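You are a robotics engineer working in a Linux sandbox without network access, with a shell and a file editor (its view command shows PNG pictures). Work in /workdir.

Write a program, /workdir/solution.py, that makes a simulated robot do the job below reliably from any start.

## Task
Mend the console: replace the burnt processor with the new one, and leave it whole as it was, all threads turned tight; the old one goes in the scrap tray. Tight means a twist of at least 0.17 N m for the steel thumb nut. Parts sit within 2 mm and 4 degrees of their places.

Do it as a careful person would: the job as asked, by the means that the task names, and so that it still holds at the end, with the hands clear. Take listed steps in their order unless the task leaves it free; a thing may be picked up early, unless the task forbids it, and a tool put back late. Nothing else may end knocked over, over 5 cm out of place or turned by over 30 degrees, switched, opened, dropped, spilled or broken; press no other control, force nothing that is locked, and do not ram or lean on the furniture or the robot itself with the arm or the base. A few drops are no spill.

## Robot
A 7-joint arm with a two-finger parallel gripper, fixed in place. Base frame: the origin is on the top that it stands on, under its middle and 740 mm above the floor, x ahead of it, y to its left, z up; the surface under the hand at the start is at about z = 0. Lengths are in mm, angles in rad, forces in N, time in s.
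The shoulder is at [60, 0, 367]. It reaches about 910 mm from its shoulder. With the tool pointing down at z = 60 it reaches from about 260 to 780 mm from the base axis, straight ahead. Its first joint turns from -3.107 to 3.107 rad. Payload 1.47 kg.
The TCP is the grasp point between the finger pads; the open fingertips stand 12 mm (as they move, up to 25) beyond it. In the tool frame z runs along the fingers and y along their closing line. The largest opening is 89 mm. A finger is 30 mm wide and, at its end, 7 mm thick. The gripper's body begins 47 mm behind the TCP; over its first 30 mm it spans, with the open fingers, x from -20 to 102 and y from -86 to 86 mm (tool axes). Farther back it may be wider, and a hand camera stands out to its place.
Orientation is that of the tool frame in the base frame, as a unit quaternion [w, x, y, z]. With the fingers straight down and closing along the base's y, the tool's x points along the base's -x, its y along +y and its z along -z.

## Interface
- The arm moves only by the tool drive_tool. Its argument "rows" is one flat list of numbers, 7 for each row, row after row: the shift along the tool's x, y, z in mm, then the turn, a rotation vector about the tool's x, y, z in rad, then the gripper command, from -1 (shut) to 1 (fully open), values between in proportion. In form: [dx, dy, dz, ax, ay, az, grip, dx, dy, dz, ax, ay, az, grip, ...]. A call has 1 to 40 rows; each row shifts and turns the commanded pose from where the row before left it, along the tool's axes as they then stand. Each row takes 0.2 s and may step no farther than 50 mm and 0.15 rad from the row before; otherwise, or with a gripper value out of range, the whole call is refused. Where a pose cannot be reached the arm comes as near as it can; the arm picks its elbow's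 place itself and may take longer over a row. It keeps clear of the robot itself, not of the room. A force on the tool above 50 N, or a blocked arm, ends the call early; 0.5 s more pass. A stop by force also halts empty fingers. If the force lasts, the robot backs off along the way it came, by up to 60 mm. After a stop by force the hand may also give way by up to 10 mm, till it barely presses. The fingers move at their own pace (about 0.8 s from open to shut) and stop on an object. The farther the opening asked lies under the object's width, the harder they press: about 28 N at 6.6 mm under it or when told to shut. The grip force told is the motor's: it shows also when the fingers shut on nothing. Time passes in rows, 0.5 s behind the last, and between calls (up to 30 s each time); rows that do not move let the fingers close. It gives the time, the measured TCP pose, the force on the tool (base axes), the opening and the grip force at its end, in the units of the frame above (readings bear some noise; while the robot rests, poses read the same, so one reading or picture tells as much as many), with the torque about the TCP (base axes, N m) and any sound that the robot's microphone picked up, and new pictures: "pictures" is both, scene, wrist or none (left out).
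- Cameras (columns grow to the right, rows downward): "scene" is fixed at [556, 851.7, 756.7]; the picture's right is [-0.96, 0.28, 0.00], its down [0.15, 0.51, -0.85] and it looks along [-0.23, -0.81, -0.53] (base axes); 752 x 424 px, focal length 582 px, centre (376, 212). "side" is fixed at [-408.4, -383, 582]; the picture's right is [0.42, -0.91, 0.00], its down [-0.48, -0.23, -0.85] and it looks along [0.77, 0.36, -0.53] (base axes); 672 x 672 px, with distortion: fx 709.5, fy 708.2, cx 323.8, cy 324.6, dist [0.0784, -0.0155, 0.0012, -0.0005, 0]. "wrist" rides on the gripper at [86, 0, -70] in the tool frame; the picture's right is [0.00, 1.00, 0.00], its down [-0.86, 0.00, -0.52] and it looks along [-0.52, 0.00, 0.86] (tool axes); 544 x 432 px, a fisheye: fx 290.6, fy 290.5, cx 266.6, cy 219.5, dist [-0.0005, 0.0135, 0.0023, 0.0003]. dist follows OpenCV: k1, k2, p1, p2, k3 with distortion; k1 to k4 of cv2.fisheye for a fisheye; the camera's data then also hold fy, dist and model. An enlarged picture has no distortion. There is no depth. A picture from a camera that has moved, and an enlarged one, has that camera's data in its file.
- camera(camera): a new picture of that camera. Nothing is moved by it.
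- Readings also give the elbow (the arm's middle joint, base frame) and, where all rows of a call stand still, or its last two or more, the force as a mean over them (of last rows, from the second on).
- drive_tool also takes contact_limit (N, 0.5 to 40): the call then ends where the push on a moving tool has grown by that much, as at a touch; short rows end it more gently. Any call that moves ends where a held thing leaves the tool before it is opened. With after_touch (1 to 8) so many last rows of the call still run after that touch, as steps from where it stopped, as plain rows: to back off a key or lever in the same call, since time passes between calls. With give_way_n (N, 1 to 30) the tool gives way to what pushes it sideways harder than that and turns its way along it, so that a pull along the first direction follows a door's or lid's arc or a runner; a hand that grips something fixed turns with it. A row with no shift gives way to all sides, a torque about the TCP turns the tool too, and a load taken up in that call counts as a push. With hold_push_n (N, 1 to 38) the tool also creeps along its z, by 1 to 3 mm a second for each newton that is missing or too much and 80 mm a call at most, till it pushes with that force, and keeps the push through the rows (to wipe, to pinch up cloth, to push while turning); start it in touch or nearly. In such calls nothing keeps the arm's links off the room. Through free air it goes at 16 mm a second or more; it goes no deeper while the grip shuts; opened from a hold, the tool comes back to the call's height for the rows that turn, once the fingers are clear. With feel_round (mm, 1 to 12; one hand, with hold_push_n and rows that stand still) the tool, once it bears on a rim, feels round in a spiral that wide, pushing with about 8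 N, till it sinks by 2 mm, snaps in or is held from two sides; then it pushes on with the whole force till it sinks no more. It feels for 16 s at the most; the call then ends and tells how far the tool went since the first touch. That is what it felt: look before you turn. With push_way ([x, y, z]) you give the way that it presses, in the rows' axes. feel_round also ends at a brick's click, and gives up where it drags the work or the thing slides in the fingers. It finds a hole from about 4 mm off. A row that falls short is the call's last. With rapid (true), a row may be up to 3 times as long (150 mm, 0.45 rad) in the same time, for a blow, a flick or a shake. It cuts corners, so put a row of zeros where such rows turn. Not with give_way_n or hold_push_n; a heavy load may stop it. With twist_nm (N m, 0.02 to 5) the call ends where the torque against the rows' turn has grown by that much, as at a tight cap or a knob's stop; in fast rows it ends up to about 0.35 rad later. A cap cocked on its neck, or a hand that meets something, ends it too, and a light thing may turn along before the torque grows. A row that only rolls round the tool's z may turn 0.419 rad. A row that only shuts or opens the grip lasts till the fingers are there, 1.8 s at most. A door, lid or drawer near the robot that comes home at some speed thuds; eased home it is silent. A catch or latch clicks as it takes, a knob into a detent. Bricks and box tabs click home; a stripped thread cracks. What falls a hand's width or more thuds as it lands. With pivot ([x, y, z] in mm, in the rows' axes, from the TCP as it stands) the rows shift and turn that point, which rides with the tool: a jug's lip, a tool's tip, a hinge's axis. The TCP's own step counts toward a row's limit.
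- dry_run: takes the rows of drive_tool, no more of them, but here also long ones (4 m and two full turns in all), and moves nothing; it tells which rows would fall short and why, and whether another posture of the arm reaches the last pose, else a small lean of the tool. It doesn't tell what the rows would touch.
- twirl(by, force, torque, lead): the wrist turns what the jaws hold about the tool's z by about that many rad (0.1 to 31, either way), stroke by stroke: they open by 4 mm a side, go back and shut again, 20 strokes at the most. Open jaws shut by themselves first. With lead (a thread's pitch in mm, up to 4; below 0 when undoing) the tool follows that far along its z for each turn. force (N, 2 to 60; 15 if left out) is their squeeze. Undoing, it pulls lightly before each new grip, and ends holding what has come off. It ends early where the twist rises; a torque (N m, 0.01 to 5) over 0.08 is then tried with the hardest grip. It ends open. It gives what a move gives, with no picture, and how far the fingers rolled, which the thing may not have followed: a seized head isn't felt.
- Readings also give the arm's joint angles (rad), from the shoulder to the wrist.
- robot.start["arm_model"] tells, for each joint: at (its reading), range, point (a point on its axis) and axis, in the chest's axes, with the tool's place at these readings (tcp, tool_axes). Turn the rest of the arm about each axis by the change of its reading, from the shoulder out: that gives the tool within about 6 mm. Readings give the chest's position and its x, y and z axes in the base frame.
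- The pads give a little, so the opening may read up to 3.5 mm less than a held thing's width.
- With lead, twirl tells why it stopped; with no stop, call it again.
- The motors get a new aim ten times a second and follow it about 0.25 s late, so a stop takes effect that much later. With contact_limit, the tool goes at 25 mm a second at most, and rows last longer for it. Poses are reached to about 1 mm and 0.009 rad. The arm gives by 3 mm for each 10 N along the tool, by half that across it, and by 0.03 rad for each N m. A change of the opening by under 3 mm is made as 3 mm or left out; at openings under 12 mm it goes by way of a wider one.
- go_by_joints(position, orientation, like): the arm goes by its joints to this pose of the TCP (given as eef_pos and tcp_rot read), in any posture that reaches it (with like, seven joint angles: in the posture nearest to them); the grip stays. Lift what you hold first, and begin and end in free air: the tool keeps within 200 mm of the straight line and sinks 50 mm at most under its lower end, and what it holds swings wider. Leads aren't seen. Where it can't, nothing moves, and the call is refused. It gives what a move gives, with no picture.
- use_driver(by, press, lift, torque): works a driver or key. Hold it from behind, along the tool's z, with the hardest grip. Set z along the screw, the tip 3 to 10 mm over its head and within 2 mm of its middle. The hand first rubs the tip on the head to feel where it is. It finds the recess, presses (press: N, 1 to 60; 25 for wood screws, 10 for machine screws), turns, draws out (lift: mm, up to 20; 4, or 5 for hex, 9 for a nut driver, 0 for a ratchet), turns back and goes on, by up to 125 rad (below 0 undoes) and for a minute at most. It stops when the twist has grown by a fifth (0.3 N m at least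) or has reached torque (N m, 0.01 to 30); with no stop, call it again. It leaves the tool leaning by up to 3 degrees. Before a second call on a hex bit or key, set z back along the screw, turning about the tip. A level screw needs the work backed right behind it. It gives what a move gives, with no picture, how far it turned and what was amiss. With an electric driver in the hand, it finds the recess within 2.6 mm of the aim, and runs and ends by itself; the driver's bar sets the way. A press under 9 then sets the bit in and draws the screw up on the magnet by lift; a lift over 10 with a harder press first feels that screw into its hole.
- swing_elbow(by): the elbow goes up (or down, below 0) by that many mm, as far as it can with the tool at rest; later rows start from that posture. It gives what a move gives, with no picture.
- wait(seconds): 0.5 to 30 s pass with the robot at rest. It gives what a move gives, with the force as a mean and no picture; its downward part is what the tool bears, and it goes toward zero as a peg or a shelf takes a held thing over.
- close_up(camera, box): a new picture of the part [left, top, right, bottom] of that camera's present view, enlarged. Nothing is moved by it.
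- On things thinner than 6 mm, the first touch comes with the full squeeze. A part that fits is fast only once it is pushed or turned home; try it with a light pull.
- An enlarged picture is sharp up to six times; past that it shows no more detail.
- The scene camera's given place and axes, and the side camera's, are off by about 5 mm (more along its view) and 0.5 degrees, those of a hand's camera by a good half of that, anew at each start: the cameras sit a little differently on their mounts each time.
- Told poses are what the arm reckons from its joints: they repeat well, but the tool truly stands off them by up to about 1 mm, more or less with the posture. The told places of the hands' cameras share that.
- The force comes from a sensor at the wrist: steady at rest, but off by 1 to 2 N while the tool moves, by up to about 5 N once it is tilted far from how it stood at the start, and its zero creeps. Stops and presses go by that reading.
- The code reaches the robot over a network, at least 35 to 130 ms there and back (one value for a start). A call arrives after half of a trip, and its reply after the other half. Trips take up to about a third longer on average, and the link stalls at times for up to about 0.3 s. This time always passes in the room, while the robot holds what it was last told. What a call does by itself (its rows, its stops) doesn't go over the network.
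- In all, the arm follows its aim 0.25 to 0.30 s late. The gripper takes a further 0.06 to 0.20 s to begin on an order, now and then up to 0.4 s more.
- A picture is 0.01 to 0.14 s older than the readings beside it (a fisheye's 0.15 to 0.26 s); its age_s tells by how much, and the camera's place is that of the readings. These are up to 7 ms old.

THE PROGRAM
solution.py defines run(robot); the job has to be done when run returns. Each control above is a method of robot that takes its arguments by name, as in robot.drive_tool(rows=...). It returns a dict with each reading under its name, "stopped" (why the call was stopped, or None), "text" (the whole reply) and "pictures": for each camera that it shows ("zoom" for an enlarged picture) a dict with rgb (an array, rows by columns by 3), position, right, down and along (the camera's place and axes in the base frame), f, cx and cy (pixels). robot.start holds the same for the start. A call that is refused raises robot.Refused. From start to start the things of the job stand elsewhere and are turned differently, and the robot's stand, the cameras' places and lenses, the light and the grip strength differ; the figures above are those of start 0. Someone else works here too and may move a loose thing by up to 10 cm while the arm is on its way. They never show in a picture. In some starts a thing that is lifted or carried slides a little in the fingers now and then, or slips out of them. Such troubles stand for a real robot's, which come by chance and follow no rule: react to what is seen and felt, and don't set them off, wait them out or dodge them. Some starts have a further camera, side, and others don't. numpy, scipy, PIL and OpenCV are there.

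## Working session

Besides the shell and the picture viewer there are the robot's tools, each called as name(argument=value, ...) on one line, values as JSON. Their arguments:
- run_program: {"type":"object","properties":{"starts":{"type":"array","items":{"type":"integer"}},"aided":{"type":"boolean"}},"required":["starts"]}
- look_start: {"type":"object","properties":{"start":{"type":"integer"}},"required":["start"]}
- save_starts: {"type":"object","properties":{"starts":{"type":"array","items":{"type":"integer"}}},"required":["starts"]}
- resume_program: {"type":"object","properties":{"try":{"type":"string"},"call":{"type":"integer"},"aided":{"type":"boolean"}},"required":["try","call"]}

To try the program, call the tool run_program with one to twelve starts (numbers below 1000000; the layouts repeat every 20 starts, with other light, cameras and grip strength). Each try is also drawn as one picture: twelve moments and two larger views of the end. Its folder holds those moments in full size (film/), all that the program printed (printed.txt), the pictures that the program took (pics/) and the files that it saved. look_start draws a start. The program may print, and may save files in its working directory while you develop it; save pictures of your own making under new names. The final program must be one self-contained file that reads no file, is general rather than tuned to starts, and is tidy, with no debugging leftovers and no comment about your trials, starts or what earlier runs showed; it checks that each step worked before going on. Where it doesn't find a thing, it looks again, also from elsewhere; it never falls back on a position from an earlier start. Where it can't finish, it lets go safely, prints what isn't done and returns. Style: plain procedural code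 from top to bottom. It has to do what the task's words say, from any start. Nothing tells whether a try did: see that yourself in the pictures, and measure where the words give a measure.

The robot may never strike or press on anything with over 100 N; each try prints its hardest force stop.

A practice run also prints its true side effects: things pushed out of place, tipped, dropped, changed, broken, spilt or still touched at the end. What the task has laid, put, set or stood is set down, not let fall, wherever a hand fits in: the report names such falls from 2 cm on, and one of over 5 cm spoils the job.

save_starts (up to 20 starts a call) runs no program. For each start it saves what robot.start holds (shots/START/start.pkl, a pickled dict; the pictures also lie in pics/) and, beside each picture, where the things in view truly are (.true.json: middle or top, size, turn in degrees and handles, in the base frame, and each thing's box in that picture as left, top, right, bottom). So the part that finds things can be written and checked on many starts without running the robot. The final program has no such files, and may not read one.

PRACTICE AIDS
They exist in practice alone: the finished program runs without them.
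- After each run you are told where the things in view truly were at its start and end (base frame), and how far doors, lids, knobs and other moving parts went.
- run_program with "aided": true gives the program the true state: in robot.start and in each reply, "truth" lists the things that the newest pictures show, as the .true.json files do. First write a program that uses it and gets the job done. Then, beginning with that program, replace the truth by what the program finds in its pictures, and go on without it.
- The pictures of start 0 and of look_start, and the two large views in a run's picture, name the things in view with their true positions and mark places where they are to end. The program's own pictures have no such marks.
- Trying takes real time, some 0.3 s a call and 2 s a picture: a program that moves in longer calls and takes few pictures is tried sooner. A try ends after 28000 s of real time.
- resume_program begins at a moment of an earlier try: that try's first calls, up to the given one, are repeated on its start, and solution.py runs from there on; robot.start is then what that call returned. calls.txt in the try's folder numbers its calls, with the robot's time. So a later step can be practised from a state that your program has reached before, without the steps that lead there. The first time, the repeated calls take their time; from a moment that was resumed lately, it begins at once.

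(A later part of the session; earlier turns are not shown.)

```bash
cd /workdir && ls && cat build.py && cat src/a_head.py src/b_camera.py src/c_edges.py src/d_shapes.py
```

```text
ba.py
build.py
cal.pkl
dbg.py
dev.py
dims.json
dims.py
ed.py
lib0.py
mont.py
moves.py
old_board.py
pics
plan_test.py
runs
shots
slides.py
solution.py
src
src_v1
start0
t1.py
t1b.py
t2.py
t3.py
tab.py
vis0.py
x_ik.py
x_m.py
x_short.py
x_st.py
import glob,sys
s='\n'.join(open(f).read().rstrip('\n')+'\n\n' for f in sorted(glob.glob('/workdir/src/*.py'))).rstrip('\n')+'\n'
if len(sys.argv)>1: s+=open('/workdir/dbg.py').read()
for f in sys.argv[2:]: s+=open(f).read()
open('/workdir/solution.py','w').write(s); compile(s,'solution.py','exec'); print(len(s.split('\n')),'lines')
"""Replaces the console's burnt processor.

Things are found by fitting their edges to the hand camera's pictures. Each is looked at again right before it is
taken, and measured in the fingers before it is set down. Lengths are in mm, angles in rad, poses 4 x 4 matrices.
"""
import re
from itertools import permutations

import cv2
import numpy as np
from scipy.spatial.transform import Rotation

SHOULDER = np.array([60.0, 0.0, 367.0])
FULL_OPENING = 88.7
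STUD_X, STUD_TOP = 56.0, 83.0
PITCH, THREAD, STROKE = 0.8, 5.3, 2.8
TIGHTENING_TORQUE, LEAST_TORQUE = 0.25, 0.21
LOW_CARRY, TRAVEL_HEIGHT, OVERVIEW_HEIGHT = 48.0, 140.0, 310.0
GAP = 14.0
WEAKEST_EDGE = 2.5
LYING, TILTED = (5, 5, 8, 0.01, 0.01, 0.05), (5, 5, 10, 0.15, 0.15, 0.1)
MAP_HALF, MAP_STEP = 360.0, 3.0

# hue and its range in degrees, least and most saturation
COLOURS = {"blue": (217, 18, 0.3, 1), "green": (145, 30, 0.2, 1), "red": (3, 14, 0.45, 1),
           "purple": (295, 35, 0.1, 0.6), "brown": (22, 28, 0.18, 0.8),
           "grey": (0, 180, 0, 0.25)}

STATE = {}


class Stuck(Exception):
    """The job cannot go on."""

# ---------------------------------------------------------------- poses and cameras

def wrap(angle, period=2 * np.pi):
    return (angle + period / 2) % period - period / 2


def pose(xyz, yaw=0.0):
    """A level pose as a 4 x 4 matrix."""
    T = np.eye(4)
    T[:3, :3] = Rotation.from_rotvec([0, 0, yaw]).as_matrix()
    T[:3, 3] = xyz
    return T


def raised(T, by):
    return pose([0, 0, by]) @ T


def motion(shift=(0, 0, 0), turn=(0, 0, 0)):
    T = np.eye(4)
    T[:3, :3] = Rotation.from_rotvec(turn).as_matrix()
    T[:3, 3] = shift
    return T


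def yaw_of(T):
    return np.arctan2(T[1, 0], T[0, 0])


def tilt_of(T):
    return np.arccos(np.clip(T[2, 2], -1, 1))


def distance(A, B):
    """How far apart two poses lie, seen from above."""
    return np.linalg.norm(A[:2, 3] - B[:2, 3])


def apply(T, points):
    return np.asarray(points, float) @ T[:3, :3].T + T[:3, 3]


def make_view(picture, on_hand):
    """A picture with its told camera pose, balanced so that its greyish parts are a middle grey.

    An enlarged picture may show too little grey, so it takes its colour cast from the last whole one.
    """
    rgb = picture["rgb"].astype(np.float32)
    few = rgb[::4, ::4].reshape(-1, 3)
    greyish = few[(few.min(1) > 0.75 * few.max(1)) & (few.max(1) > 70)]
    grey = np.median(greyish, 0) if len(greyish) > 0.03 * len(few) else np.full(3, 140.0)
    if picture.get("model") == "fisheye":
        STATE["cast"] = grey / grey.mean()
    rgb *= 140 / (grey.mean() * STATE["cast"] if on_hand else grey)
    T = np.eye(4)
    axes = np.column_stack([picture["right"], picture["down"], picture["along"]])
    T[:3, :3] = Rotation.from_matrix(axes).as_matrix()
    T[:3, 3] = picture["position"]
    return dict(picture, rgb=rgb, told=T, on_hand=on_hand, hand=[])


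def camera_pose(view):
    return view["told"] @ STATE["mount_error"] if view["on_hand"] else view["told"]


def project(view, points):
    """Pixels of points of the base frame; points behind the camera land far outside."""
    local = apply(np.linalg.inv(camera_pose(view)), points)
    depth = np.maximum(local[..., 2], 1e-3)
    x, y = local[..., 0] / depth, local[..., 1] / depth
    r2 = x * x + y * y
    k = view.get("dist")
    if view.get("model") == "fisheye":
        r = np.sqrt(r2) + 1e-9
        t = np.arctan(r)
        scale = t * (1 + k[0] * t ** 2 + k[1] * t ** 4 + k[2] * t ** 6 + k[3] * t ** 8) / r
        x, y = x * scale, y * scale
    elif k is not None:
        r2 = np.minimum(r2, 1.5)
        scale = 1 + k[0] * r2 + k[1] * r2 ** 2 + k[4] * r2 ** 3
        x, y = (x * scale + 2 * k[2] * x * y + k[3] * (r2 + 2 * x * x),
                y * scale + k[2] * (r2 + 2 * y * y) + 2 * k[3] * x * y)
    pixels = np.stack([view["f"] * x + view["cx"], view.get("fy", view["f"]) * y + view["cy"]], -1)
    pixels[local[..., 2] < 1] = -1e4
    return np.clip(pixels, -1e4, 1e4)


def grid_points(frame, half, step, z):
    """Points of a grid at the height z of a frame: columns along its x, rows along its y."""
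    x, y = np.meshgrid(np.arange(-half[0], half[0] + step / 2, step), np.arange(-half[1], half[1] + step / 2, step))
    return apply(frame, np.stack([x, y, np.full(x.shape, z)], -1))


def sample(image, pixels):
    pixels = pixels.astype(np.float32)
    return cv2.remap(image, pixels[..., 0], pixels[..., 1], cv2.INTER_LINEAR, borderMode=cv2.BORDER_REPLICATE)


def inside(view, pixels):
    height, width = view["rgb"].shape[:2]
    return (pixels[..., 0] > 2) & (pixels[..., 0] < width - 3) & (pixels[..., 1] > 2) & (pixels[..., 1] < height - 3)


def behind(view, points, bodies):
    """Which points the camera sees only through a box of the bodies, each a pair of boxes and their pose."""
    covered = np.zeros(len(points), bool)
    for boxes, T in bodies:
        back = np.linalg.inv(T)
        start = apply(back, points)[:, None]
        ray = apply(back, camera_pose(view)[:3, 3]) - start + 1e-9
        ray /= np.linalg.norm(ray, axis=2, keepdims=True)
        a, b = (boxes[:, 0::2] - start) / ray, (boxes[:, 1::2] - start) / ray
        covered |= (np.maximum(a, b).min(2) > np.maximum(np.minimum(a, b).max(2), 0) + 0.6).any(1)
    return covered


def top_view(view, frame, half, step, z):
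    """The picture as seen from straight above on the level z, and where the hand leaves it clear."""
    points = grid_points(frame, half, step, z)
    pixels = project(view, points)
    few = cv2.resize(points, (100, 100))
    hidden = behind(view, few.reshape(-1, 3), view["hand"]).reshape(100, 100).astype(np.float32)
    return sample(view["rgb"], pixels), inside(view, pixels) & (cv2.resize(hidden, points.shape[1::-1]) < 0.1)


def has_colour(rgb, colour):
    hue, spread, least, most = COLOURS[colour]
    hsv = cv2.cvtColor(cv2.GaussianBlur(rgb, (0, 0), 0.8) / 255, cv2.COLOR_RGB2HSV)
    return (np.abs(wrap(hsv[..., 0] - hue, 360)) <= spread) & (hsv[..., 1] >= least) & (hsv[..., 1] <= most)
# ---------------------------------------------------------------- matching shapes to pictures

def line(start, end, z, contrast=0, wall=0, gap=2.5):
    """Points along a level edge, the inside to its left: x, y, z, outward normal, contrast and wall rule.

    contrast is 1 where the inside is the brighter side, -1 where it is the darker one, else 0.
    wall is 1 for an edge that counts only while its wall faces the camera, -1 only while it doesn't, else 0.
    """
    start, way = np.array(start, float), np.subtract(end, start)
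    length = np.hypot(*way)
    count = max(1, int(length / gap))
    xy = start + np.outer((np.arange(count) + 1) / (count + 1), way)
    return np.hstack([xy, np.tile([z, way[1] / length, -way[0] / length, contrast, wall], (count, 1))])


def outline(corners, z, contrast=0, wall=0, gap=2.5):
    return np.vstack([line(a, b, z, contrast, wall, gap) for a, b in zip(corners, [*corners[1:], corners[0]])])


def silhouette(corners, bottom, top, contrast=0, gap=2.5):
    return np.vstack([outline(corners, top, contrast, -1, gap), outline(corners, bottom, contrast, 1, gap)])


def rectangle(x, y, half_x, half_y):
    return [(x + half_x, y - half_y), (x + half_x, y + half_y), (x - half_x, y + half_y), (x - half_x, y - half_y)]


def ring(x, y, radius, z, contrast=0, wall=0, count=16, first=0.5):
    angle = (np.arange(count) + first) * 2 * np.pi / count
    c, s, one = np.cos(angle), np.sin(angle), np.ones(count)
    return np.column_stack([x + radius * c, y + radius * s, z * one, c, s, contrast * one, wall * one])


def edges_in_sight(view, shape, T, covers=()):
    """The indices of the shape's edge points that the view shows when the shape stands at T."""
    edges = shape["edges"]
    eye = apply(np.linalg.inv(T), camera_pose(view)[:3, 3])
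    facing = np.sum((eye[:2] - edges[:, :2]) * edges[:, 3:5], 1)
    points = apply(T, edges[:, :3])
    seen = (edges[:, 6] * facing >= 0) & inside(view, project(view, points))
    return np.flatnonzero(seen & ~behind(view, points, [(shape["boxes"], T), *view["hand"], *covers]))


def gradients(rgb, blur):
    soft = cv2.GaussianBlur(rgb, (0, 0), blur)
    return cv2.Sobel(soft, -1, 1, 0) / 8, cv2.Sobel(soft, -1, 0, 1) / 8


def match_edges(view, shape, T, reach, covers=()):
    """Looks across each edge point in sight, up to reach mm, for the picture's edge."""
    if "slopes" not in view:
        view["slopes"] = gradients(view["rgb"], 0.8)
    index = edges_in_sight(view, shape, T, covers)
    edges = shape["edges"][index]
    normal = np.column_stack([edges[:, 3:5], np.zeros(len(edges))])
    at = project(view, apply(T, edges[:, :3]))
    along = project(view, apply(T, edges[:, :3] + 0.1 * np.cross([0, 0, 1], normal))) - at
    along /= np.linalg.norm(along, axis=1, keepdims=True) + 1e-12
    across = along[:, ::-1] * [1, -1]
    outward = np.sum((project(view, apply(T, edges[:, :3] + 0.1 * normal)) - at) * across, 1) / 0.1
    across *= np.sign(outward)[:, None]
    match = dict(view=view, index=index, across=across, pixel=at, found=np.zeros(len(index), bool),
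                 per_mm=np.abs(outward) + 1e-6)
    if len(index) == 0:
        return match
    span = np.maximum(reach * match["per_mm"], 1.5)[:, None]
    steps = np.arange(-np.ceil(span.max()) - 1, np.ceil(span.max()) + 1.1, 0.5)
    pixels = at[:, None] + steps[None, :, None] * across[:, None]
    gx, gy = (sum(sample(g, pixels + k * along[:, None]) for k in (-1, 0, 1)) / 3 for g in view["slopes"])
    rise = gx * across[:, None, :1] + gy * across[:, None, 1:]
    slant = gx * along[:, None, :1] + gy * along[:, None, 1:]
    strength = np.linalg.norm(rise, axis=2)
    left, middle, right = strength[:, :-2], strength[:, 1:-1], strength[:, 2:]
    fits = (strength > 1.7 * np.linalg.norm(slant, axis=2)) & (rise.sum(2) * edges[:, 5:6] <= 0)
    peak = (middle >= left) & (middle > right) & (middle > WEAKEST_EDGE) & fits[:, 1:-1] & (np.abs(steps[1:-1]) <= span)
    merit = peak * middle / (middle + 12) * np.exp(-(steps[1:-1] / span) ** 2)
    row, best = np.arange(len(index)), merit.argmax(1)
    a, b, c = left[row, best], middle[row, best], right[row, best]
    offset = steps[best + 1] + 0.25 * (c - a) / np.maximum(2 * b - a - c, 1e-6)
    match["found"] = merit[row, best] > 0
    match["pixel"] = at + (offset * match["found"])[:, None] * across
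    return match


def edge_gaps(match, shape, T):
    """How many pixels each found edge lies off the shape at T."""
    found = match["found"]
    at = project(match["view"], apply(T, shape["edges"][match["index"][found], :3]))
    return np.sum((at - match["pixel"][found]) * match["across"][found], 1)


def robust_fit(gaps, x, spread, tolerance):
    """Gauss-Newton on gaps(x), with outliers weighed down and x held near 0 by its spread."""
    x, spread = np.array(x, float), np.array(spread, float)
    for _ in range(4):
        r = gaps(x)
        if len(r) == 0:
            break
        slopes = np.stack([(gaps(x + step) - r) / 1e-3 for step in 1e-3 * np.diag(spread)], 1)
        scale = max(tolerance, np.median(np.abs(r)))
        weight = 1 / (1 + (r / (2 * scale)) ** 2) ** 2 / (3 * scale) ** 2
        x -= spread * np.linalg.solve(slopes.T @ (slopes * weight[:, None]) + np.eye(len(x)),
                                      slopes.T @ (weight * r) + x / spread)
    return x


def agreement(view, shape, T, covers=()):
    """The share of the shape's edges in sight that the picture confirms; 0 if too few are in sight."""
    match = match_edges(view, shape, T, 0.7, covers)
    close = np.abs(edge_gaps(match, shape, T)) < np.maximum(0.5 * match["per_mm"][match["found"]], 0.9)
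    return close.sum() / max(len(match["index"]), 0.25 * len(shape["edges"]))


def fit_pose(view, shape, guess, spread, covers=(), reaches=(4, 2.5, 1.5, 0.8)):
    """The shape's pose near the guess, free by the spread along and about its own axes, and its agreement.

    Blur and bevels make a thing look a little larger or smaller, so its size is left slightly free as well.
    """
    def sized(x):
        return guess @ motion(x[:3], x[3:6]) @ np.diag([1 + x[6], 1 + x[6], 1, 1])

    x = np.zeros(7)
    for reach in reaches:
        match = match_edges(view, shape, sized(x), reach, covers)
        x = robust_fit(lambda x: edge_gaps(match, shape, sized(x)), x, (*spread, 0.15 / shape["radius"]), 0.3)
    return guess @ motion(x[:3], x[3:6]), agreement(view, shape, sized(x), covers)


def edge_field(view, frame, half, step, z):
    """The picture's edges as seen from above on the level z: two planes for their line, two for their brighter side."""
    rgb, seen = top_view(view, frame, half, step / 2, z)
    gx, gy = (g[::2, ::2] * 2 / step for g in gradients(rgb, 1.3))
    energy = np.sum(gx * gx + gy * gy, 2) + 25
    planes = [np.sum(gx * gx - gy * gy, 2) / energy, np.sum(2 * gx * gy, 2) / energy,
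              gx.sum(2) / np.sqrt(3 * energy), gy.sum(2) / np.sqrt(3 * energy)]
    return [(plane * seen[::2, ::2]).astype(np.float32) for plane in planes]


def shifted_sum(planes, offsets, weights, margin):
    """For each cell inside the margin, the weighted sum of the planes at these offsets from it."""
    size = len(planes[0]) - 2 * margin
    total = np.zeros((size, size), np.float32)
    for (col, row), shares in zip(np.round(offsets).astype(int) + margin, weights):
        for plane, share in zip(planes, shares):
            if share:
                cv2.scaleAdd(plane[row:row + size, col:col + size], float(share), total, total)
    return total


def scan(view, shape, frame, reach, yaws, count=4):
    """The likeliest poses of the shape in the frame's plane, within reach and turned from it by one of the yaws."""
    step = 1.0 if reach <= 60 else 2.0 if reach <= 350 else 4.0
    edges = shape["edges"][shape["edges"][:, 6] <= 0]
    edges = edges[np.random.default_rng(0).permutation(len(edges))[:110]]
    level = np.round(edges[:, 2] / 3)
    groups = [edges[level == k] for k in np.unique(level) if np.mean(level == k) > 0.08]
    margin = int(shape["radius"] / step + 2)
    reach = step * np.ceil(reach / step)
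    half = (reach + margin * step,) * 2
    fields = [edge_field(view, frame, half, step, group[:, 2].mean()) for group in groups]
    hues = []
    for colour, spots in shape["colours"]:
        rgb, seen = top_view(view, frame, half, step, spots[:, 2].mean())
        hues.append((has_colour(rgb, colour) & seen).astype(np.float32))
    scores = []
    for yaw in yaws:
        turn, score = pose([0, 0, 0], yaw)[:2, :2].T, 0
        for group, field in zip(groups, fields):
            (nx, ny), contrast = (group[:, 3:5] @ turn).T, group[:, 5]
            weights = np.column_stack([nx * nx - ny * ny, 2 * nx * ny, -contrast * nx, -contrast * ny])
            weights /= (1 + 0.5 * np.abs(contrast[:, None])) * sum(map(len, groups))
            score += shifted_sum(field, group[:, :2] @ turn / step, weights, margin)
        for (_, spots), hue in zip(shape["colours"], hues):
            score *= 0.2 + 0.8 * shifted_sum([hue], spots[:, :2] @ turn / step, np.ones((len(spots), 1)), margin) / len(spots)
        scores.append(score)
    best, turned = np.max(scores, 0), np.argmax(scores, 0)
    poses = []
    for _ in range(count):
        _, top, _, (col, row) = cv2.minMaxLoc(best)
        if top < 0.05:
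            break
        poses.append(frame @ pose([col * step - reach, row * step - reach, 0], yaws[turned[row, col]]))
        cv2.circle(best, (col, row), 4, 0, -1)
    return poses
# ---------------------------------------------------------------- the shapes of things
# A shape's origin is under its middle. Its boxes (x, y and z ranges) tell what it hides.

def tip_length(opening):
    """How far the fingertips stand beyond the TCP; they swing on links of 55 mm."""
    return np.sqrt(55 ** 2 - (opening / 2 - 8.9) ** 2) - 30.0


def hand_boxes(opening):
    """Boxes round the fingers and the gripper's body, in the tool frame."""
    y, z = opening / 2, tip_length(opening)
    right = np.array([[-16, 16, y - 0.5, y + 9, z - 22, z], [-16, 16, y - 0.5, y + 14, z - 40, z - 20],
                      [-17, 17, y - 0.5, y + 24, z - 60, z - 38], [-18, 18, y - 3, 90, -60, z - 54]])
    left = right[:, [0, 1, 3, 2, 4, 5]] * [1, 1, -1, -1, 1, 1]
    return np.vstack([right, left, [[-40, 36, -70, 70, -120, -56]]])


def make_shape(edges, boxes, colours, period, keyed=False):
    """colours are pairs of a colour and spots that have it; period is the least turn that leaves its outline alike."""
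    edges = np.vstack(edges)
    return dict(edges=edges, boxes=np.array(boxes, float), period=period, keyed=keyed, levels=(0,),
                radius=np.hypot(edges[:, 0], edges[:, 1]).max(),
                colours=[(colour, np.array(spots, float)) for colour, spots in colours])


def console_shape():
    """The origin is midway between the studs, x runs along them, and the socket's key is at +x, +y."""
    edges = [outline(rectangle(0, -14, 111.8, 74.85), 24.3, -1, gap=6),
             outline(rectangle(0, -14, 109.9, 72.95), 16.4, 1, gap=6),
             outline(rectangle(54.9, -67.25, 44.8, 14.85), 29, 1, gap=3),
             outline(rectangle(-55, -73.9, 36, 1.1), 28.3, 1, gap=5),
             outline([(31.05, 31.05), (14.9, 31.05), (31.05, 14.9)], 16.4, 1, gap=1.5)]
    boxes = [[-115, 115, 61, 64, 0, 24], [-115, 115, -92, -89, 0, 24], [112, 115, -92, 64, 0, 24],
             [-115, -112, -92, 64, 0, 24], [10, 100, -82, -52, 16, 29], [-96, -14, -79, -69, 16, 28]]
    for side in (1, -1):
        edges += [silhouette(rectangle(side * 87.9, y, 10.35, 3), 16.4, 18.9, -1) for y in range(-20, 37, 14)]
        edges += [ring(side * 102.9, y, 2.45, 17.35, 1, -1, 10) for y in (52, -79.9)]
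        edges += [outline(ring(side * STUD_X, 0, 6, 0, count=12, first=0)[::2, :2], 28.6, 1, gap=1.5),
                  ring(side * STUD_X, 0, 1.3, STUD_TOP, count=8)]
        boxes.append([side * STUD_X - 2.6, side * STUD_X + 2.6, -2.6, 2.6, 16, STUD_TOP - 1])
    board = [(x, y, 16.4) for x in (-90, -70, -45, 45, 70, 90) for y in (-38, 46)]
    return make_shape(edges, boxes, [("green", board)], 2 * np.pi)


def fan_shape():
    half = [(40, -9), (66, -9), (66, 9), (40, 9), (25, 25), (-25, 25)]
    corners = half + [(-x, -y) for x, y in half]
    edges = [outline(corners, 15, wall=-1, gap=2), ring(0, 0, 22.75, 15, -1, count=32)]
    edges += [line(corners[i], corners[i + 1], 11.9, wall=1, gap=2) for i in (0, 1, 2, 6, 7, 8)]
    edges += [ring(x, 0, 3, 15, count=12) for x in (STUD_X, -STUD_X)]
    edges += [ring(0, 0, r + 0.8 * side, 14.9, side, count=12) for r in (6.95, 12.45, 17.9) for side in (1, -1)]
    boxes = [[-66, 66, -9, 9, 12, 14.5], [-25, 25, -25, 25, 0, 14.5], [-33, 33, -17, 17, 12, 14.5]]
    blue = [(i * x, k * y, 15) for x, y in ((30, 5), (28, 13), (21, 20), (38, 4), (46, 4)) for i in (1, -1) for k in (1, -1)]
    return make_shape(edges, boxes, [("blue", blue)], np.pi)


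def sink_shape():
    edges, boxes = [], [[-26, 26, -26, 26, 0, 25.2]]
    for side in (1, -1):
        ear = side * np.array([(26, -8), (64, -8), (64, 8), (26, 8)])
        edges += [ring(side * STUD_X, 0, 6.45, 37, count=24), ring(side * STUD_X, 0, 3.45, 37, -1)]
        edges += [line(ear[i], ear[i + 1], 3.6) for i in range(3)]
        edges += [line((x + 0.7 * side, -26 * side), (x + 0.7 * side, 26 * side), 25.55, 1, gap=10)
                  for x in np.linspace(-25.5, 25.5, 13)]
        boxes += [[side * STUD_X - 6, side * STUD_X + 6, -6, 6, 0, 36.5], [*sorted(ear[:2, 0]), -7.5, 7.5, 0, 3]]
    return make_shape(edges, boxes, [], np.pi)


def nut_shape():
    edges = [ring(0, 0, 12.17, 13, count=48), ring(0, 0, 12.17, 4.25, wall=1, count=48), ring(0, 0, 2.72, 13, -1, count=20)]
    boxes = [[-8.5, 8.5, -8.5, 8.5, 0, 13], [-11.5, 11.5, -3.5, 3.5, 4, 13], [-3.5, 3.5, -11.5, 11.5, 4, 13]]
    return make_shape(edges, boxes, [("grey", ring(0, 0, 7.5, 13)[:, :3])], 0)


def processor_shape(body_colour):
    """The cut corner with its gold mark is at +x, +y."""
    edges = [silhouette([(21.95, -21.95), (21.95, 16), (16, 21.95), (-21.95, 21.95), (-21.95, -21.95)], 3.9, 7.8, gap=2),
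             outline(rectangle(0, 0, 12.8, 12.8), 9, gap=2),
             outline([(20.5, 8.9), (20.5, 17.3), (17.3, 20.5), (8.9, 20.5)], 8.1, gap=1.2)]
    return make_shape(edges, [[-21, 21, -21, 21, 4, 7.5]], [(body_colour, ring(0, 0, 18.5, 8, count=4, first=0)[:, :3])], np.pi / 2, True)


def tray_shape():
    edges = [silhouette(rectangle(0, 0, 45.2, 45.2), 0, 21.5, gap=4), outline(rectangle(0, 0, 42.2, 42.2), 21.5, -1, gap=4)]
    return make_shape(edges, [[-45, 45, -45, 45, 0, 3]], [("red", outline(rectangle(0, 0, 36, 36), 15, gap=15)[:, :3])], np.pi / 2)


def whole_shape(console, fan):
    """The console with the fan on it, as it shows from afar."""
    lift = np.array([0, 0, 55, 0, 0, 0, 0])
    edges = [console["edges"][np.abs(console["edges"][:, :2]).max(1) > 60], fan["edges"][:150] + lift]
    colours = console["colours"] + [(colour, spots + lift[:3]) for colour, spots in fan["colours"]]
    return make_shape(edges, [*console["boxes"], [-26, 26, -26, 26, 16, 69]], colours, 2 * np.pi)


# seat: the place in the console; hold: the TCP's height over the origin in a grasp; width: across the fingers;
# entry: how far over the seat the part first meets its studs or socket; half: the room that it needs on the bench;
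# levels: the heights at which it may rest (bench, tray floor, foam pad)
NUT = dict(nut_shape(), hold=26.2, width=24.5, entry=13.0, half=(22, 32))
PROCESSOR = dict(seat=pose([0, 0, 20]), hold=24.2, width=44.0, entry=4.0, half=(36, 42))
THINGS = {"console": console_shape(),
          "tray": tray_shape(),
          "first nut": dict(NUT, seat=pose([STUD_X, 0, 70])),
          "second nut": dict(NUT, seat=pose([-STUD_X, 0, 70])),
          "fan": dict(fan_shape(), seat=pose([0, 0, 55]), hold=24.8, width=50.0, entry=16.0, half=(70, 46)),
          "heat sink": dict(sink_shape(), seat=pose([0, 0, 29]), hold=24.0, width=52.0, entry=54.0, half=(70, 46)),
          "burnt processor": dict(processor_shape("brown"), levels=(0, 4), **PROCESSOR),
          "new processor": dict(processor_shape("purple"), levels=(0, 10), **PROCESSOR)}
NUTS = ("first nut", "second nut")
WHOLE_CONSOLE = whole_shape(THINGS["console"], THINGS["fan"])
```

```bash
cd /workdir && cat src/e_arm.py src/f_look.py
```

```text
# ---------------------------------------------------------------- moving the arm

def hand_pose(xyz, heading, lean=0.0):
    """The fingers down, the camera's side toward the heading; lean swings the fingertips that way."""
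    return pose(xyz, heading) @ motion(turn=[np.pi, 0, 0]) @ motion(turn=[0, lean, 0])


def heading_of(tool):
    return np.arctan2(tool[0, 1], -tool[1, 1])


def lean_of(tool):
    return np.arctan2(tool[2, 0], -tool[2, 2])


def polar(point):
    """Radius and bearing about the arm's first joint."""
    x, y = point[0] - SHOULDER[0], point[1] - SHOULDER[1]
    return np.hypot(x, y), np.arctan2(y, x)


def from_polar(radius, bearing, z):
    return np.array([SHOULDER[0] + radius * np.cos(bearing), SHOULDER[1] + radius * np.sin(bearing), z])


def roll_of(tool):
    """The last joint's angle at this pose, with the elbow up."""
    return wrap(polar(tool[:3, 3])[1] - heading_of(tool))


def in_reach(tool):
    """Whether the wrist joint, which is 247 mm behind the TCP and 76 mm off the tool's axis, is in the arm's span."""
    way, along = apply(tool, [0, 0, -247]) - SHOULDER, tool[:3, 2]
    return np.hypot(way @ along, np.linalg.norm(np.cross(way, along)) - 76) < 644


def note(reply):
    w, x, y, z = reply["tcp_rot"]
    STATE["tool"] = motion(reply["eef_pos"], Rotation.from_quat([x, y, z, w]).as_rotvec())
    STATE["width"], STATE["joints"], STATE["load"] = reply["grip_width"], reply["joint angles"], -reply["ft_force"][2]
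    return reply


def grip_command():
    return float(np.clip(2 * STATE["opening"] / FULL_OPENING - 1, -1, 1))


def drive(robot, targets, step=45.0, **options):
    """Moves the tool in straight lines through the poses; tells whether it got there."""
    rows, passed = [], [STATE["aim"]]
    for target in targets:
        shift = target[:3, 3] - passed[-1][:3, 3]
        turn = Rotation.from_matrix(passed[-1][:3, :3].T @ target[:3, :3]).as_rotvec()
        count = int(max(np.linalg.norm(shift) / step, np.linalg.norm(turn) / 0.14)) + 1
        for _ in range(count):
            row = np.r_[passed[-1][:3, :3].T @ shift, turn] / count
            rows.append([*map(float, row), grip_command()])
            passed.append(passed[-1] @ motion(row[:3], row[3:]))
    for first in range(0, len(rows), 40):
        reply = note(robot.drive_tool(rows=sum(rows[first:first + 40], []), **options))
        if reply["stopped"] or any(key.startswith("out of reach") for key in reply):
            STATE["aim"] = STATE["tool"]
            return False
    in_step = np.linalg.norm(passed[-1][:3, 3] - STATE["tool"][:3, 3]) < 3.5
    STATE["aim"] = passed[-1] if in_step else STATE["tool"]
    return True


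def stand(robot, rows=2, **options):
    """Rows that do not move: the fingers go to their opening, or the tool pushes as the options ask."""
    reply = note(robot.drive_tool(rows=[0, 0, 0, 0, 0, 0, grip_command()] * rows, **options))
    if options or reply["stopped"]:
        STATE["aim"] = STATE["tool"]


def set_fingers(robot, opening):
    STATE["opening"] = opening
    stand(robot, 1)


def roll(robot, by, **options):
    """Turns the hand about its own axis; tells whether it went the whole way."""
    count = int(abs(by) / 0.41) + 1
    stopped = note(robot.drive_tool(rows=[0, 0, 0, 0, 0, float(by) / count, grip_command()] * count, **options))["stopped"]
    STATE["aim"] = STATE["tool"] if stopped else STATE["aim"] @ motion(turn=[0, 0, by])
    return not stopped


def rise(robot, height):
    if STATE["aim"][2, 3] < height - 1:
        drive(robot, [raised(STATE["aim"], height - STATE["aim"][2, 3])], 30)


def poses_along(points, target, height):
    """Poses at the height over the points, on which the hand rolls and leans evenly from its pose to the target's."""
    start = STATE["aim"]
    wrist = STATE["joints"][6] + wrap(roll_of(start) - STATE["joints"][6])
    turns = np.linspace([wrist, lean_of(start)], [roll_of(target), lean_of(target)], len(points))
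    return [hand_pose([*point[:2], height], polar(point)[1] - wrist, lean) for point, (wrist, lean) in zip(points, turns)]


def travel(robot, target, height):
    """Goes up to the height, round the base to above the target, and down to it; tells whether it got there."""
    a, b = polar(STATE["aim"][:3, 3]), polar(target[:3, 3])
    length = np.hypot(b[0] - a[0], max(a[0], b[0]) * (b[1] - a[1]))
    turn = abs(b[1] - a[1]) + abs(roll_of(target) - STATE["joints"][6])
    points = [from_polar(*place, 0) for place in np.linspace(a, b, int(max(length / 43, turn / 0.135)) + 2)]
    return drive(robot, [*poses_along(points, target, max(height, target[2, 3], STATE["aim"][2, 3])), target])


def line_up(robot, target):
    """Brings the measured pose onto a target close by; the arm heeds small corrections only as part of a move."""
    drive(robot, [target], 15)
    for _ in range(4):
        note(robot.wait(seconds=0.5))
        turn = Rotation.from_matrix(target[:3, :3] @ STATE["tool"][:3, :3].T).as_rotvec()
        if distance(target, STATE["tool"]) < 0.35 and abs(turn[2]) < 0.005:
            break
        aim = motion(turn=0.8 * turn) @ STATE["aim"]
        aim[:3, 3] = STATE["aim"][:3, 3] + 0.8 * (target[:3, 3] - STATE["tool"][:3, 3])
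        drive(robot, [raised(aim, 3), aim])


def lower(robot, by, limit, step=4.0):
    """Goes straight down till a touch; tells how far short of the whole way it stopped."""
    goal = STATE["tool"][2, 3] - by
    drive(robot, [raised(STATE["aim"], -by)], step, contact_limit=limit)
    return STATE["tool"][2, 3] - goal


def raise_elbow(robot):
    """Brings the arm into its plain posture, with the elbow up."""
    if abs(STATE["joints"][2]) < 0.3:
        return
    aim = STATE["aim"]
    x, y, z, w = map(float, Rotation.from_matrix(aim[:3, :3]).as_quat())
    plain = [float(polar(aim[:3, 3])[1]), -0.2, 0.0, 2.1, 0.0, 1.1, float(roll_of(aim))]
    try:
        note(robot.go_by_joints(position=aim[:3, 3].tolist(), orientation=[w, x, y, z], like=plain))
    except robot.Refused:
        note(robot.swing_elbow(by=300))

# ---------------------------------------------------------------- finding things

def place_of(name):
    """Where a thing is thought to be: in the hand, on its seat or on its own."""
    if name == STATE["held"]:
        return STATE["tool"] @ STATE["in_hand"]
    if name in STATE["seated"]:
        return STATE["places"]["console"] @ THINGS[name]["seat"]
    return STATE["places"][name]


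def others(name):
    """The known things but this one, as pairs of shape and pose."""
    return [(THINGS[other], place_of(other)) for other in STATE["places"] if other != name]


def covers_for(name):
    return [(shape["boxes"], T) for shape, T in others(name)]


def hand_view(picture):
    return dict(make_view(picture, True), hand=[(hand_boxes(STATE["width"]), STATE["tool"])])


def look_wide(robot):
    note(robot.wait(seconds=0.5))
    return hand_view(robot.camera(camera="wrist")["pictures"]["wrist"])


def look_at(robot, shape, T, margin=12.0):
    """An enlarged picture of the hand camera round the shape at T."""
    note(robot.wait(seconds=0.5))
    lens = dict(STATE["lens"], told=STATE["tool"] @ STATE["mount"])
    points = apply(T, shape["edges"][::3, :3])
    pixels = project(lens, np.vstack([points + margin * step for step in np.vstack([np.eye(3)[:2], -np.eye(3)[:2]])]))
    low, high = (np.clip(corner, (70, 8), (470, 408)) for corner in (pixels.min(0), pixels.max(0)))
    half = np.clip((high - low).max() / 2, 45, 175)
    middle = np.clip((low + high) / 2, half, np.array(lens["rgb"].shape[1::-1]) - half)
    box = [int(x) for x in (*(middle - half), *(middle + half))]
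    return hand_view(robot.close_up(camera="wrist", box=box)["pictures"]["zoom"])


def coloured_right(view, shape, T):
    """Whether a round or square thing, whose edges alone could deceive, shows its colour at T."""
    if shape["period"] >= np.pi:
        return True
    colour, spots = shape["colours"][0]
    points = apply(T, spots)
    pixels = project(view, points)
    pixels = pixels[inside(view, pixels) & ~behind(view, points, view["hand"])].astype(int)
    return len(pixels) > 0 and has_colour(view["rgb"], colour)[pixels[:, 1], pixels[:, 0]].mean() > 0.3


def turns_of(shape):
    """The yaws at which the shape is sought."""
    return np.arange(0, shape["period"], max(3.5 / shape["radius"], 0.05)) if shape["period"] else np.zeros(1)


def best_fit(view, shape, guesses, spread, covers, least=0.6):
    """The pose near one of the guesses that the picture confirms best, or None."""
    fits = [fit_pose(view, shape, T, spread, covers) for T in guesses]
    fits = [(T, share) for T, share in fits if share > least and coloured_right(view, shape, T)]
    return max(fits, key=lambda fit: fit[1])[0] if fits else None


def at_rest(view, shape, T, covers):
    """The pose made exact by the level that the thing lies on, where the picture bears that out."""
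    ray = T[:3, 3] - camera_pose(view)[:3, 3]
    drop = min((level - T[2, 3] for level in shape["levels"]), key=abs)
    if abs(drop) > 0.03 * abs(ray[2]):
        return T
    guess = pose(T[:3, 3] + ray * drop / ray[2], yaw_of(T))
    flat, share = fit_pose(view, shape, guess, (2, 2, 0.05, 0.001, 0.001, 0.03), covers, (2, 1.5, 0.8))
    return flat if share > agreement(view, shape, T, covers) - 0.15 else T


def find_in(view, name, guess, reach, spread=LYING):
    """The pose of a thing that the picture shows within reach of the guess, or None."""
    shape, covers = THINGS[name], covers_for(name)
    T = None if shape["keyed"] else best_fit(view, shape, [guess], spread, covers, 0.8)
    if T is None:
        yaws = np.linspace(-0.4, 0.4, 41) if name == "console" else wrap(turns_of(shape), shape["period"] or 1)
        guesses = [guess, *scan(view, shape, guess, reach, yaws, 3)]
        if shape["keyed"]:
            guesses = [T @ pose([0, 0, 0], k * np.pi / 2) for T in guesses for k in range(4)]
        else:
            guesses += [guess @ pose([x, y, 0]) for x, y in ring(0, 0, 6, 0, count=8)[:, :2]]
        T = best_fit(view, shape, guesses, spread, covers, 0.6 if name == "console" else 0.72)
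    return T if T is None or name == "console" else at_rest(view, shape, T, covers)


def find_fallen(view, name, point):
    """The pose of a part that lies tilted, or on top of something, near the point; or None."""
    shape, covers = THINGS[name], covers_for(name)
    tilts = [(0, 0, 0), *ring(0, 0, 0.22, 0, count=6)[:, :3], *ring(0, 0, 0.48, 0, count=12)[:, :3]]
    guesses = [T for level in (10, 35, 60) for tilt in tilts
               for T in scan(view, shape, motion([*point[:2], level], tilt), 90, turns_of(shape), 1)]
    fits = sorted((fit_pose(view, shape, T, TILTED, covers, (6, 4, 2.5, 1.5)) for T in guesses), key=lambda fit: -fit[1])
    turns = np.arange(4) * np.pi / 2 if shape["keyed"] else [0]
    return best_fit(view, shape, [T @ pose([0, 0, 0], turn) for T, _ in fits[:5] for turn in turns], TILTED, covers, 0.72)


def sight(robot, name, guess, reach, spread=LYING):
    """Looks from where the hand is for a thing within reach of the guess; gives its pose or None."""
    return find_in(look_at(robot, THINGS[name], guess, reach), name, guess, reach, spread)


def levelled(T):
    return pose(T[:3, 3], yaw_of(T))


def viewpoint(point, heading, height):
    """A pose in reach from which the hand camera sees the point."""
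    radius, bearing = polar(point)
    lean = np.clip((radius - 680) / 250, 0, 0.7)
    if lean > 0 or abs(wrap(bearing - heading)) > 2.2:
        heading = bearing
    return hand_pose(from_polar(np.clip(radius, 200 if height < 200 else 280, 690), bearing, height), heading, lean)


def find_console(robot):
    """Takes the fixed cameras' word for where the console is, and looks there from above."""
    views = [make_view(picture, camera == "wrist") for camera, picture in robot.start["pictures"].items()]
    for attempt in range(4):
        fits = [fit_pose(view, WHOLE_CONSOLE, T, (8, 8, 5, 0.01, 0.01, 0.08), reaches=(8, 5, 3, 2)) for view in views
                for T in scan(view, WHOLE_CONSOLE, pose([*SHOULDER[:2], 0]), 720, np.arange(0, 2 * np.pi, 0.1), 3)]
        for guess, _ in sorted(fits, key=lambda fit: -fit[1])[:2]:
            travel(robot, viewpoint(guess[:3, 3], yaw_of(guess), OVERVIEW_HEIGHT + 40), OVERVIEW_HEIGHT + 70)
            raise_elbow(robot)
            view = look_at(robot, WHOLE_CONSOLE, guess, 100)
            guesses = scan(view, WHOLE_CONSOLE, pose([*guess[:2, 3], 0]), 180, np.arange(0, 2 * np.pi, 0.05))
            T = best_fit(view, WHOLE_CONSOLE, guesses, (5, 5, 3, 0.005, 0.005, 0.05), ())
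            if T is not None:
                return pose([*T[:2, 3], 0], yaw_of(T))
        radius, bearing = polar(STATE["aim"][:3, 3])
        travel(robot, viewpoint(from_polar(350, bearing + 0.5 * (-1) ** attempt, 0), bearing, 420), 420)
        views = [look_wide(robot)] + [make_view(robot.camera(camera=camera)["pictures"][camera], False)
                                      for camera in robot.start["pictures"] if camera != "wrist"]
    raise Stuck("the console was not found")


def track_console(robot):
    """Measures the console anew from where the hand is; tells whether it is where it was thought to be."""
    before = STATE["places"]["console"]
    T = sight(robot, "console", before, 15, (3, 3, 0.5, 0.002, 0.002, 0.03))
    if T is None:
        T = sight(robot, "console", before, 120, (3, 3, 1, 0.003, 0.003, 0.05))
    if T is None:
        T = search(robot, "console")
    STATE["places"]["console"] = levelled(T)
    return distance(T, before) < 6 and abs(wrap(yaw_of(T) - yaw_of(before))) < 0.1


def fit_mount(views):
    """Fits the hand camera's error and the console's place to the views; tells whether they all agree."""
    console = place_of("console")
    seen = [find_in(view, "console", console, 20, (5, 5, 5, 0.01, 0.01, 0.03)) for view in views]
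    if any(T is None for T in seen):
        return False
    parts = [(name, np.linalg.inv(console) @ place_of(name)) for name in ("console", "fan", *NUTS)]

    def placed(x):
        STATE["mount_error"] = motion(x[:3], x[3:6])
        STATE["places"]["console"] = console @ pose([x[6], x[7], 0], x[8])
        return place_of("console")

    def gaps(x):
        return np.concatenate([edge_gaps(match, shape, placed(x) @ seat) for match, shape, seat in matches])

    x = np.zeros(9)
    for tolerance, reach in ((10, 1.5), (1, 1.5), (0.3, 1), (0.3, 0.8)):
        matches = [(match_edges(view, THINGS[name], T @ seat, reach, covers_for(name)), THINGS[name], seat)
                   for view, T in zip(views, seen) for name, seat in parts]
        x = robust_fit(gaps, x, (3, 3, 4, 0.006, 0.006, 0.006, 6, 6, 0.03), tolerance)
        seen = [placed(x)] * len(views)
    return all(agreement(view, THINGS["console"], placed(x), covers_for("console")) > 0.6 for view in views)


def calibrate(robot):
    """Finds how the hand camera sits on its mount, from views of the console with the hand turned several ways."""
    for attempt in range(3):
        console, views = place_of("console"), []
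        for height, turn in ((230, 0.0), (160, -2.0), (160, 0.9), (160, 0.0)):
            travel(robot, viewpoint(console[:3, 3], yaw_of(console) + turn + 0.2 * attempt, height), height)
            views.append(look_at(robot, THINGS["console"], console))
        if fit_mount(views):
            return
        STATE["mount_error"] = np.eye(4)
        STATE["places"]["console"] = find_console(robot)
    raise Stuck("the hand camera could not be calibrated")


def spot_in(robot, view, name, centre):
    """Seeks a thing in a wide picture and checks each likely place in an enlarged one; gives its pose or None."""
    shape = THINGS[name]
    twins = [STATE["places"][other] for other in NUTS if name in NUTS and other != name and other not in STATE["seated"]]
    for level in (0,) if name in ("console", "tray") else (3, 18):
        for guess in scan(view, shape, pose([*centre[:2], level], yaw_of(place_of("console"))), 330, turns_of(shape)):
            if not coloured_right(view, shape, guess) or fit_pose(view, shape, guess, LYING)[1] < 0.35:
                continue
            T = sight(robot, name, guess, 12)
            if T is not None and all(distance(T, twin) > 15 for twin in twins):
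                return T
    return None


def lookouts():
    """Points round the console from above which the whole work place is seen."""
    return apply(place_of("console"), [(190, 60, 0), (-120, 60, 0), (40, 190, 0), (-300, 20, 0), (230, -40, 0), (0, 0, 0)])


def search(robot, name):
    """Looks for a thing from several places, first where it was last, and there also for one that has fallen."""
    last = [STATE["places"][name][:3, 3]] * 2 if name in STATE["places"] else []
    for k, point in enumerate([*last, *lookouts()]):
        travel(robot, viewpoint(point, yaw_of(place_of("console")) + 1.6 * (k == 1), 230), 230)
        T = spot_in(robot, look_wide(robot), name, point)
        if T is None and k < len(last) and "seat" in THINGS[name]:
            T = find_fallen(look_at(robot, THINGS[name], pose([*point[:2], 20]), 70), name, point)
        if T is not None:
            return T
    raise Stuck(f"the {name} was not found")


def bench_in(view):
    """Which cells of the bench's map the picture shows bare."""
    half, frame = (MAP_HALF, MAP_HALF), STATE["map_frame"]
    rgb, seen = top_view(view, frame, half, MAP_STEP, 0)
    gx, gy = gradients(np.log(rgb + 10), 0.8)
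    smooth = np.hypot(gx, gy).max(2) < 0.03
    grey = (rgb.min(2) > 0.86 * rgb.max(2)) & (rgb.mean(2) > 70) & (rgb.mean(2) < 200)
    seen &= np.linalg.norm(grid_points(frame, half, MAP_STEP, 0) - camera_pose(view)[:3, 3], axis=2) < 2 * view["told"][2, 3]
    return smooth & grey & (cv2.erode(seen.astype(np.uint8), np.ones((5, 5), np.uint8)) > 0)


def cells_near(points, radius):
    """The cells of the bench's map within the radius of the points' hull."""
    cells = np.round((apply(np.linalg.inv(STATE["map_frame"]), points)[:, :2] + MAP_HALF) / MAP_STEP).astype(np.int32)
    mask = cv2.fillConvexPoly(np.zeros(STATE["bench"].shape, np.uint8), cv2.convexHull(cells), 1)
    return cv2.distanceTransform(1 - mask, cv2.DIST_L2, 3) * MAP_STEP <= radius


def survey(robot):
    """Finds the tray and the new processor, and maps where the bench is bare and where nothing tall can stand."""
    STATE["map_frame"], bare = place_of("console"), False
    for point in lookouts()[:3]:
        travel(robot, viewpoint(point, yaw_of(place_of("console")), OVERVIEW_HEIGHT), OVERVIEW_HEIGHT)
        view = look_wide(robot)
        bare = bare | bench_in(view)
        for name in ("new processor", "tray"):
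            T = None if name in STATE["places"] else spot_in(robot, view, name, point)
            if T is not None:
                STATE["places"][name] = levelled(T)
    for name in ("new processor", "tray"):
        if name not in STATE["places"]:
            STATE["places"][name] = levelled(search(robot, name))
    _, patches = cv2.connectedComponents(cv2.morphologyEx(bare.astype(np.uint8), cv2.MORPH_OPEN, np.ones((5, 5), np.uint8)))
    rim = np.round((outline(rectangle(0, -14, 135, 98), 0)[:, :2] + MAP_HALF) / MAP_STEP).astype(int)
    STATE["bench"] = np.isin(patches, patches[rim[:, 1], rim[:, 0]]) & (patches > 0)
    known = [cells_near(apply(T, shape["edges"][:, :3]), 45) for shape, T in others(None)]
    STATE["low"] = np.any([STATE["bench"], *known], 0)
```

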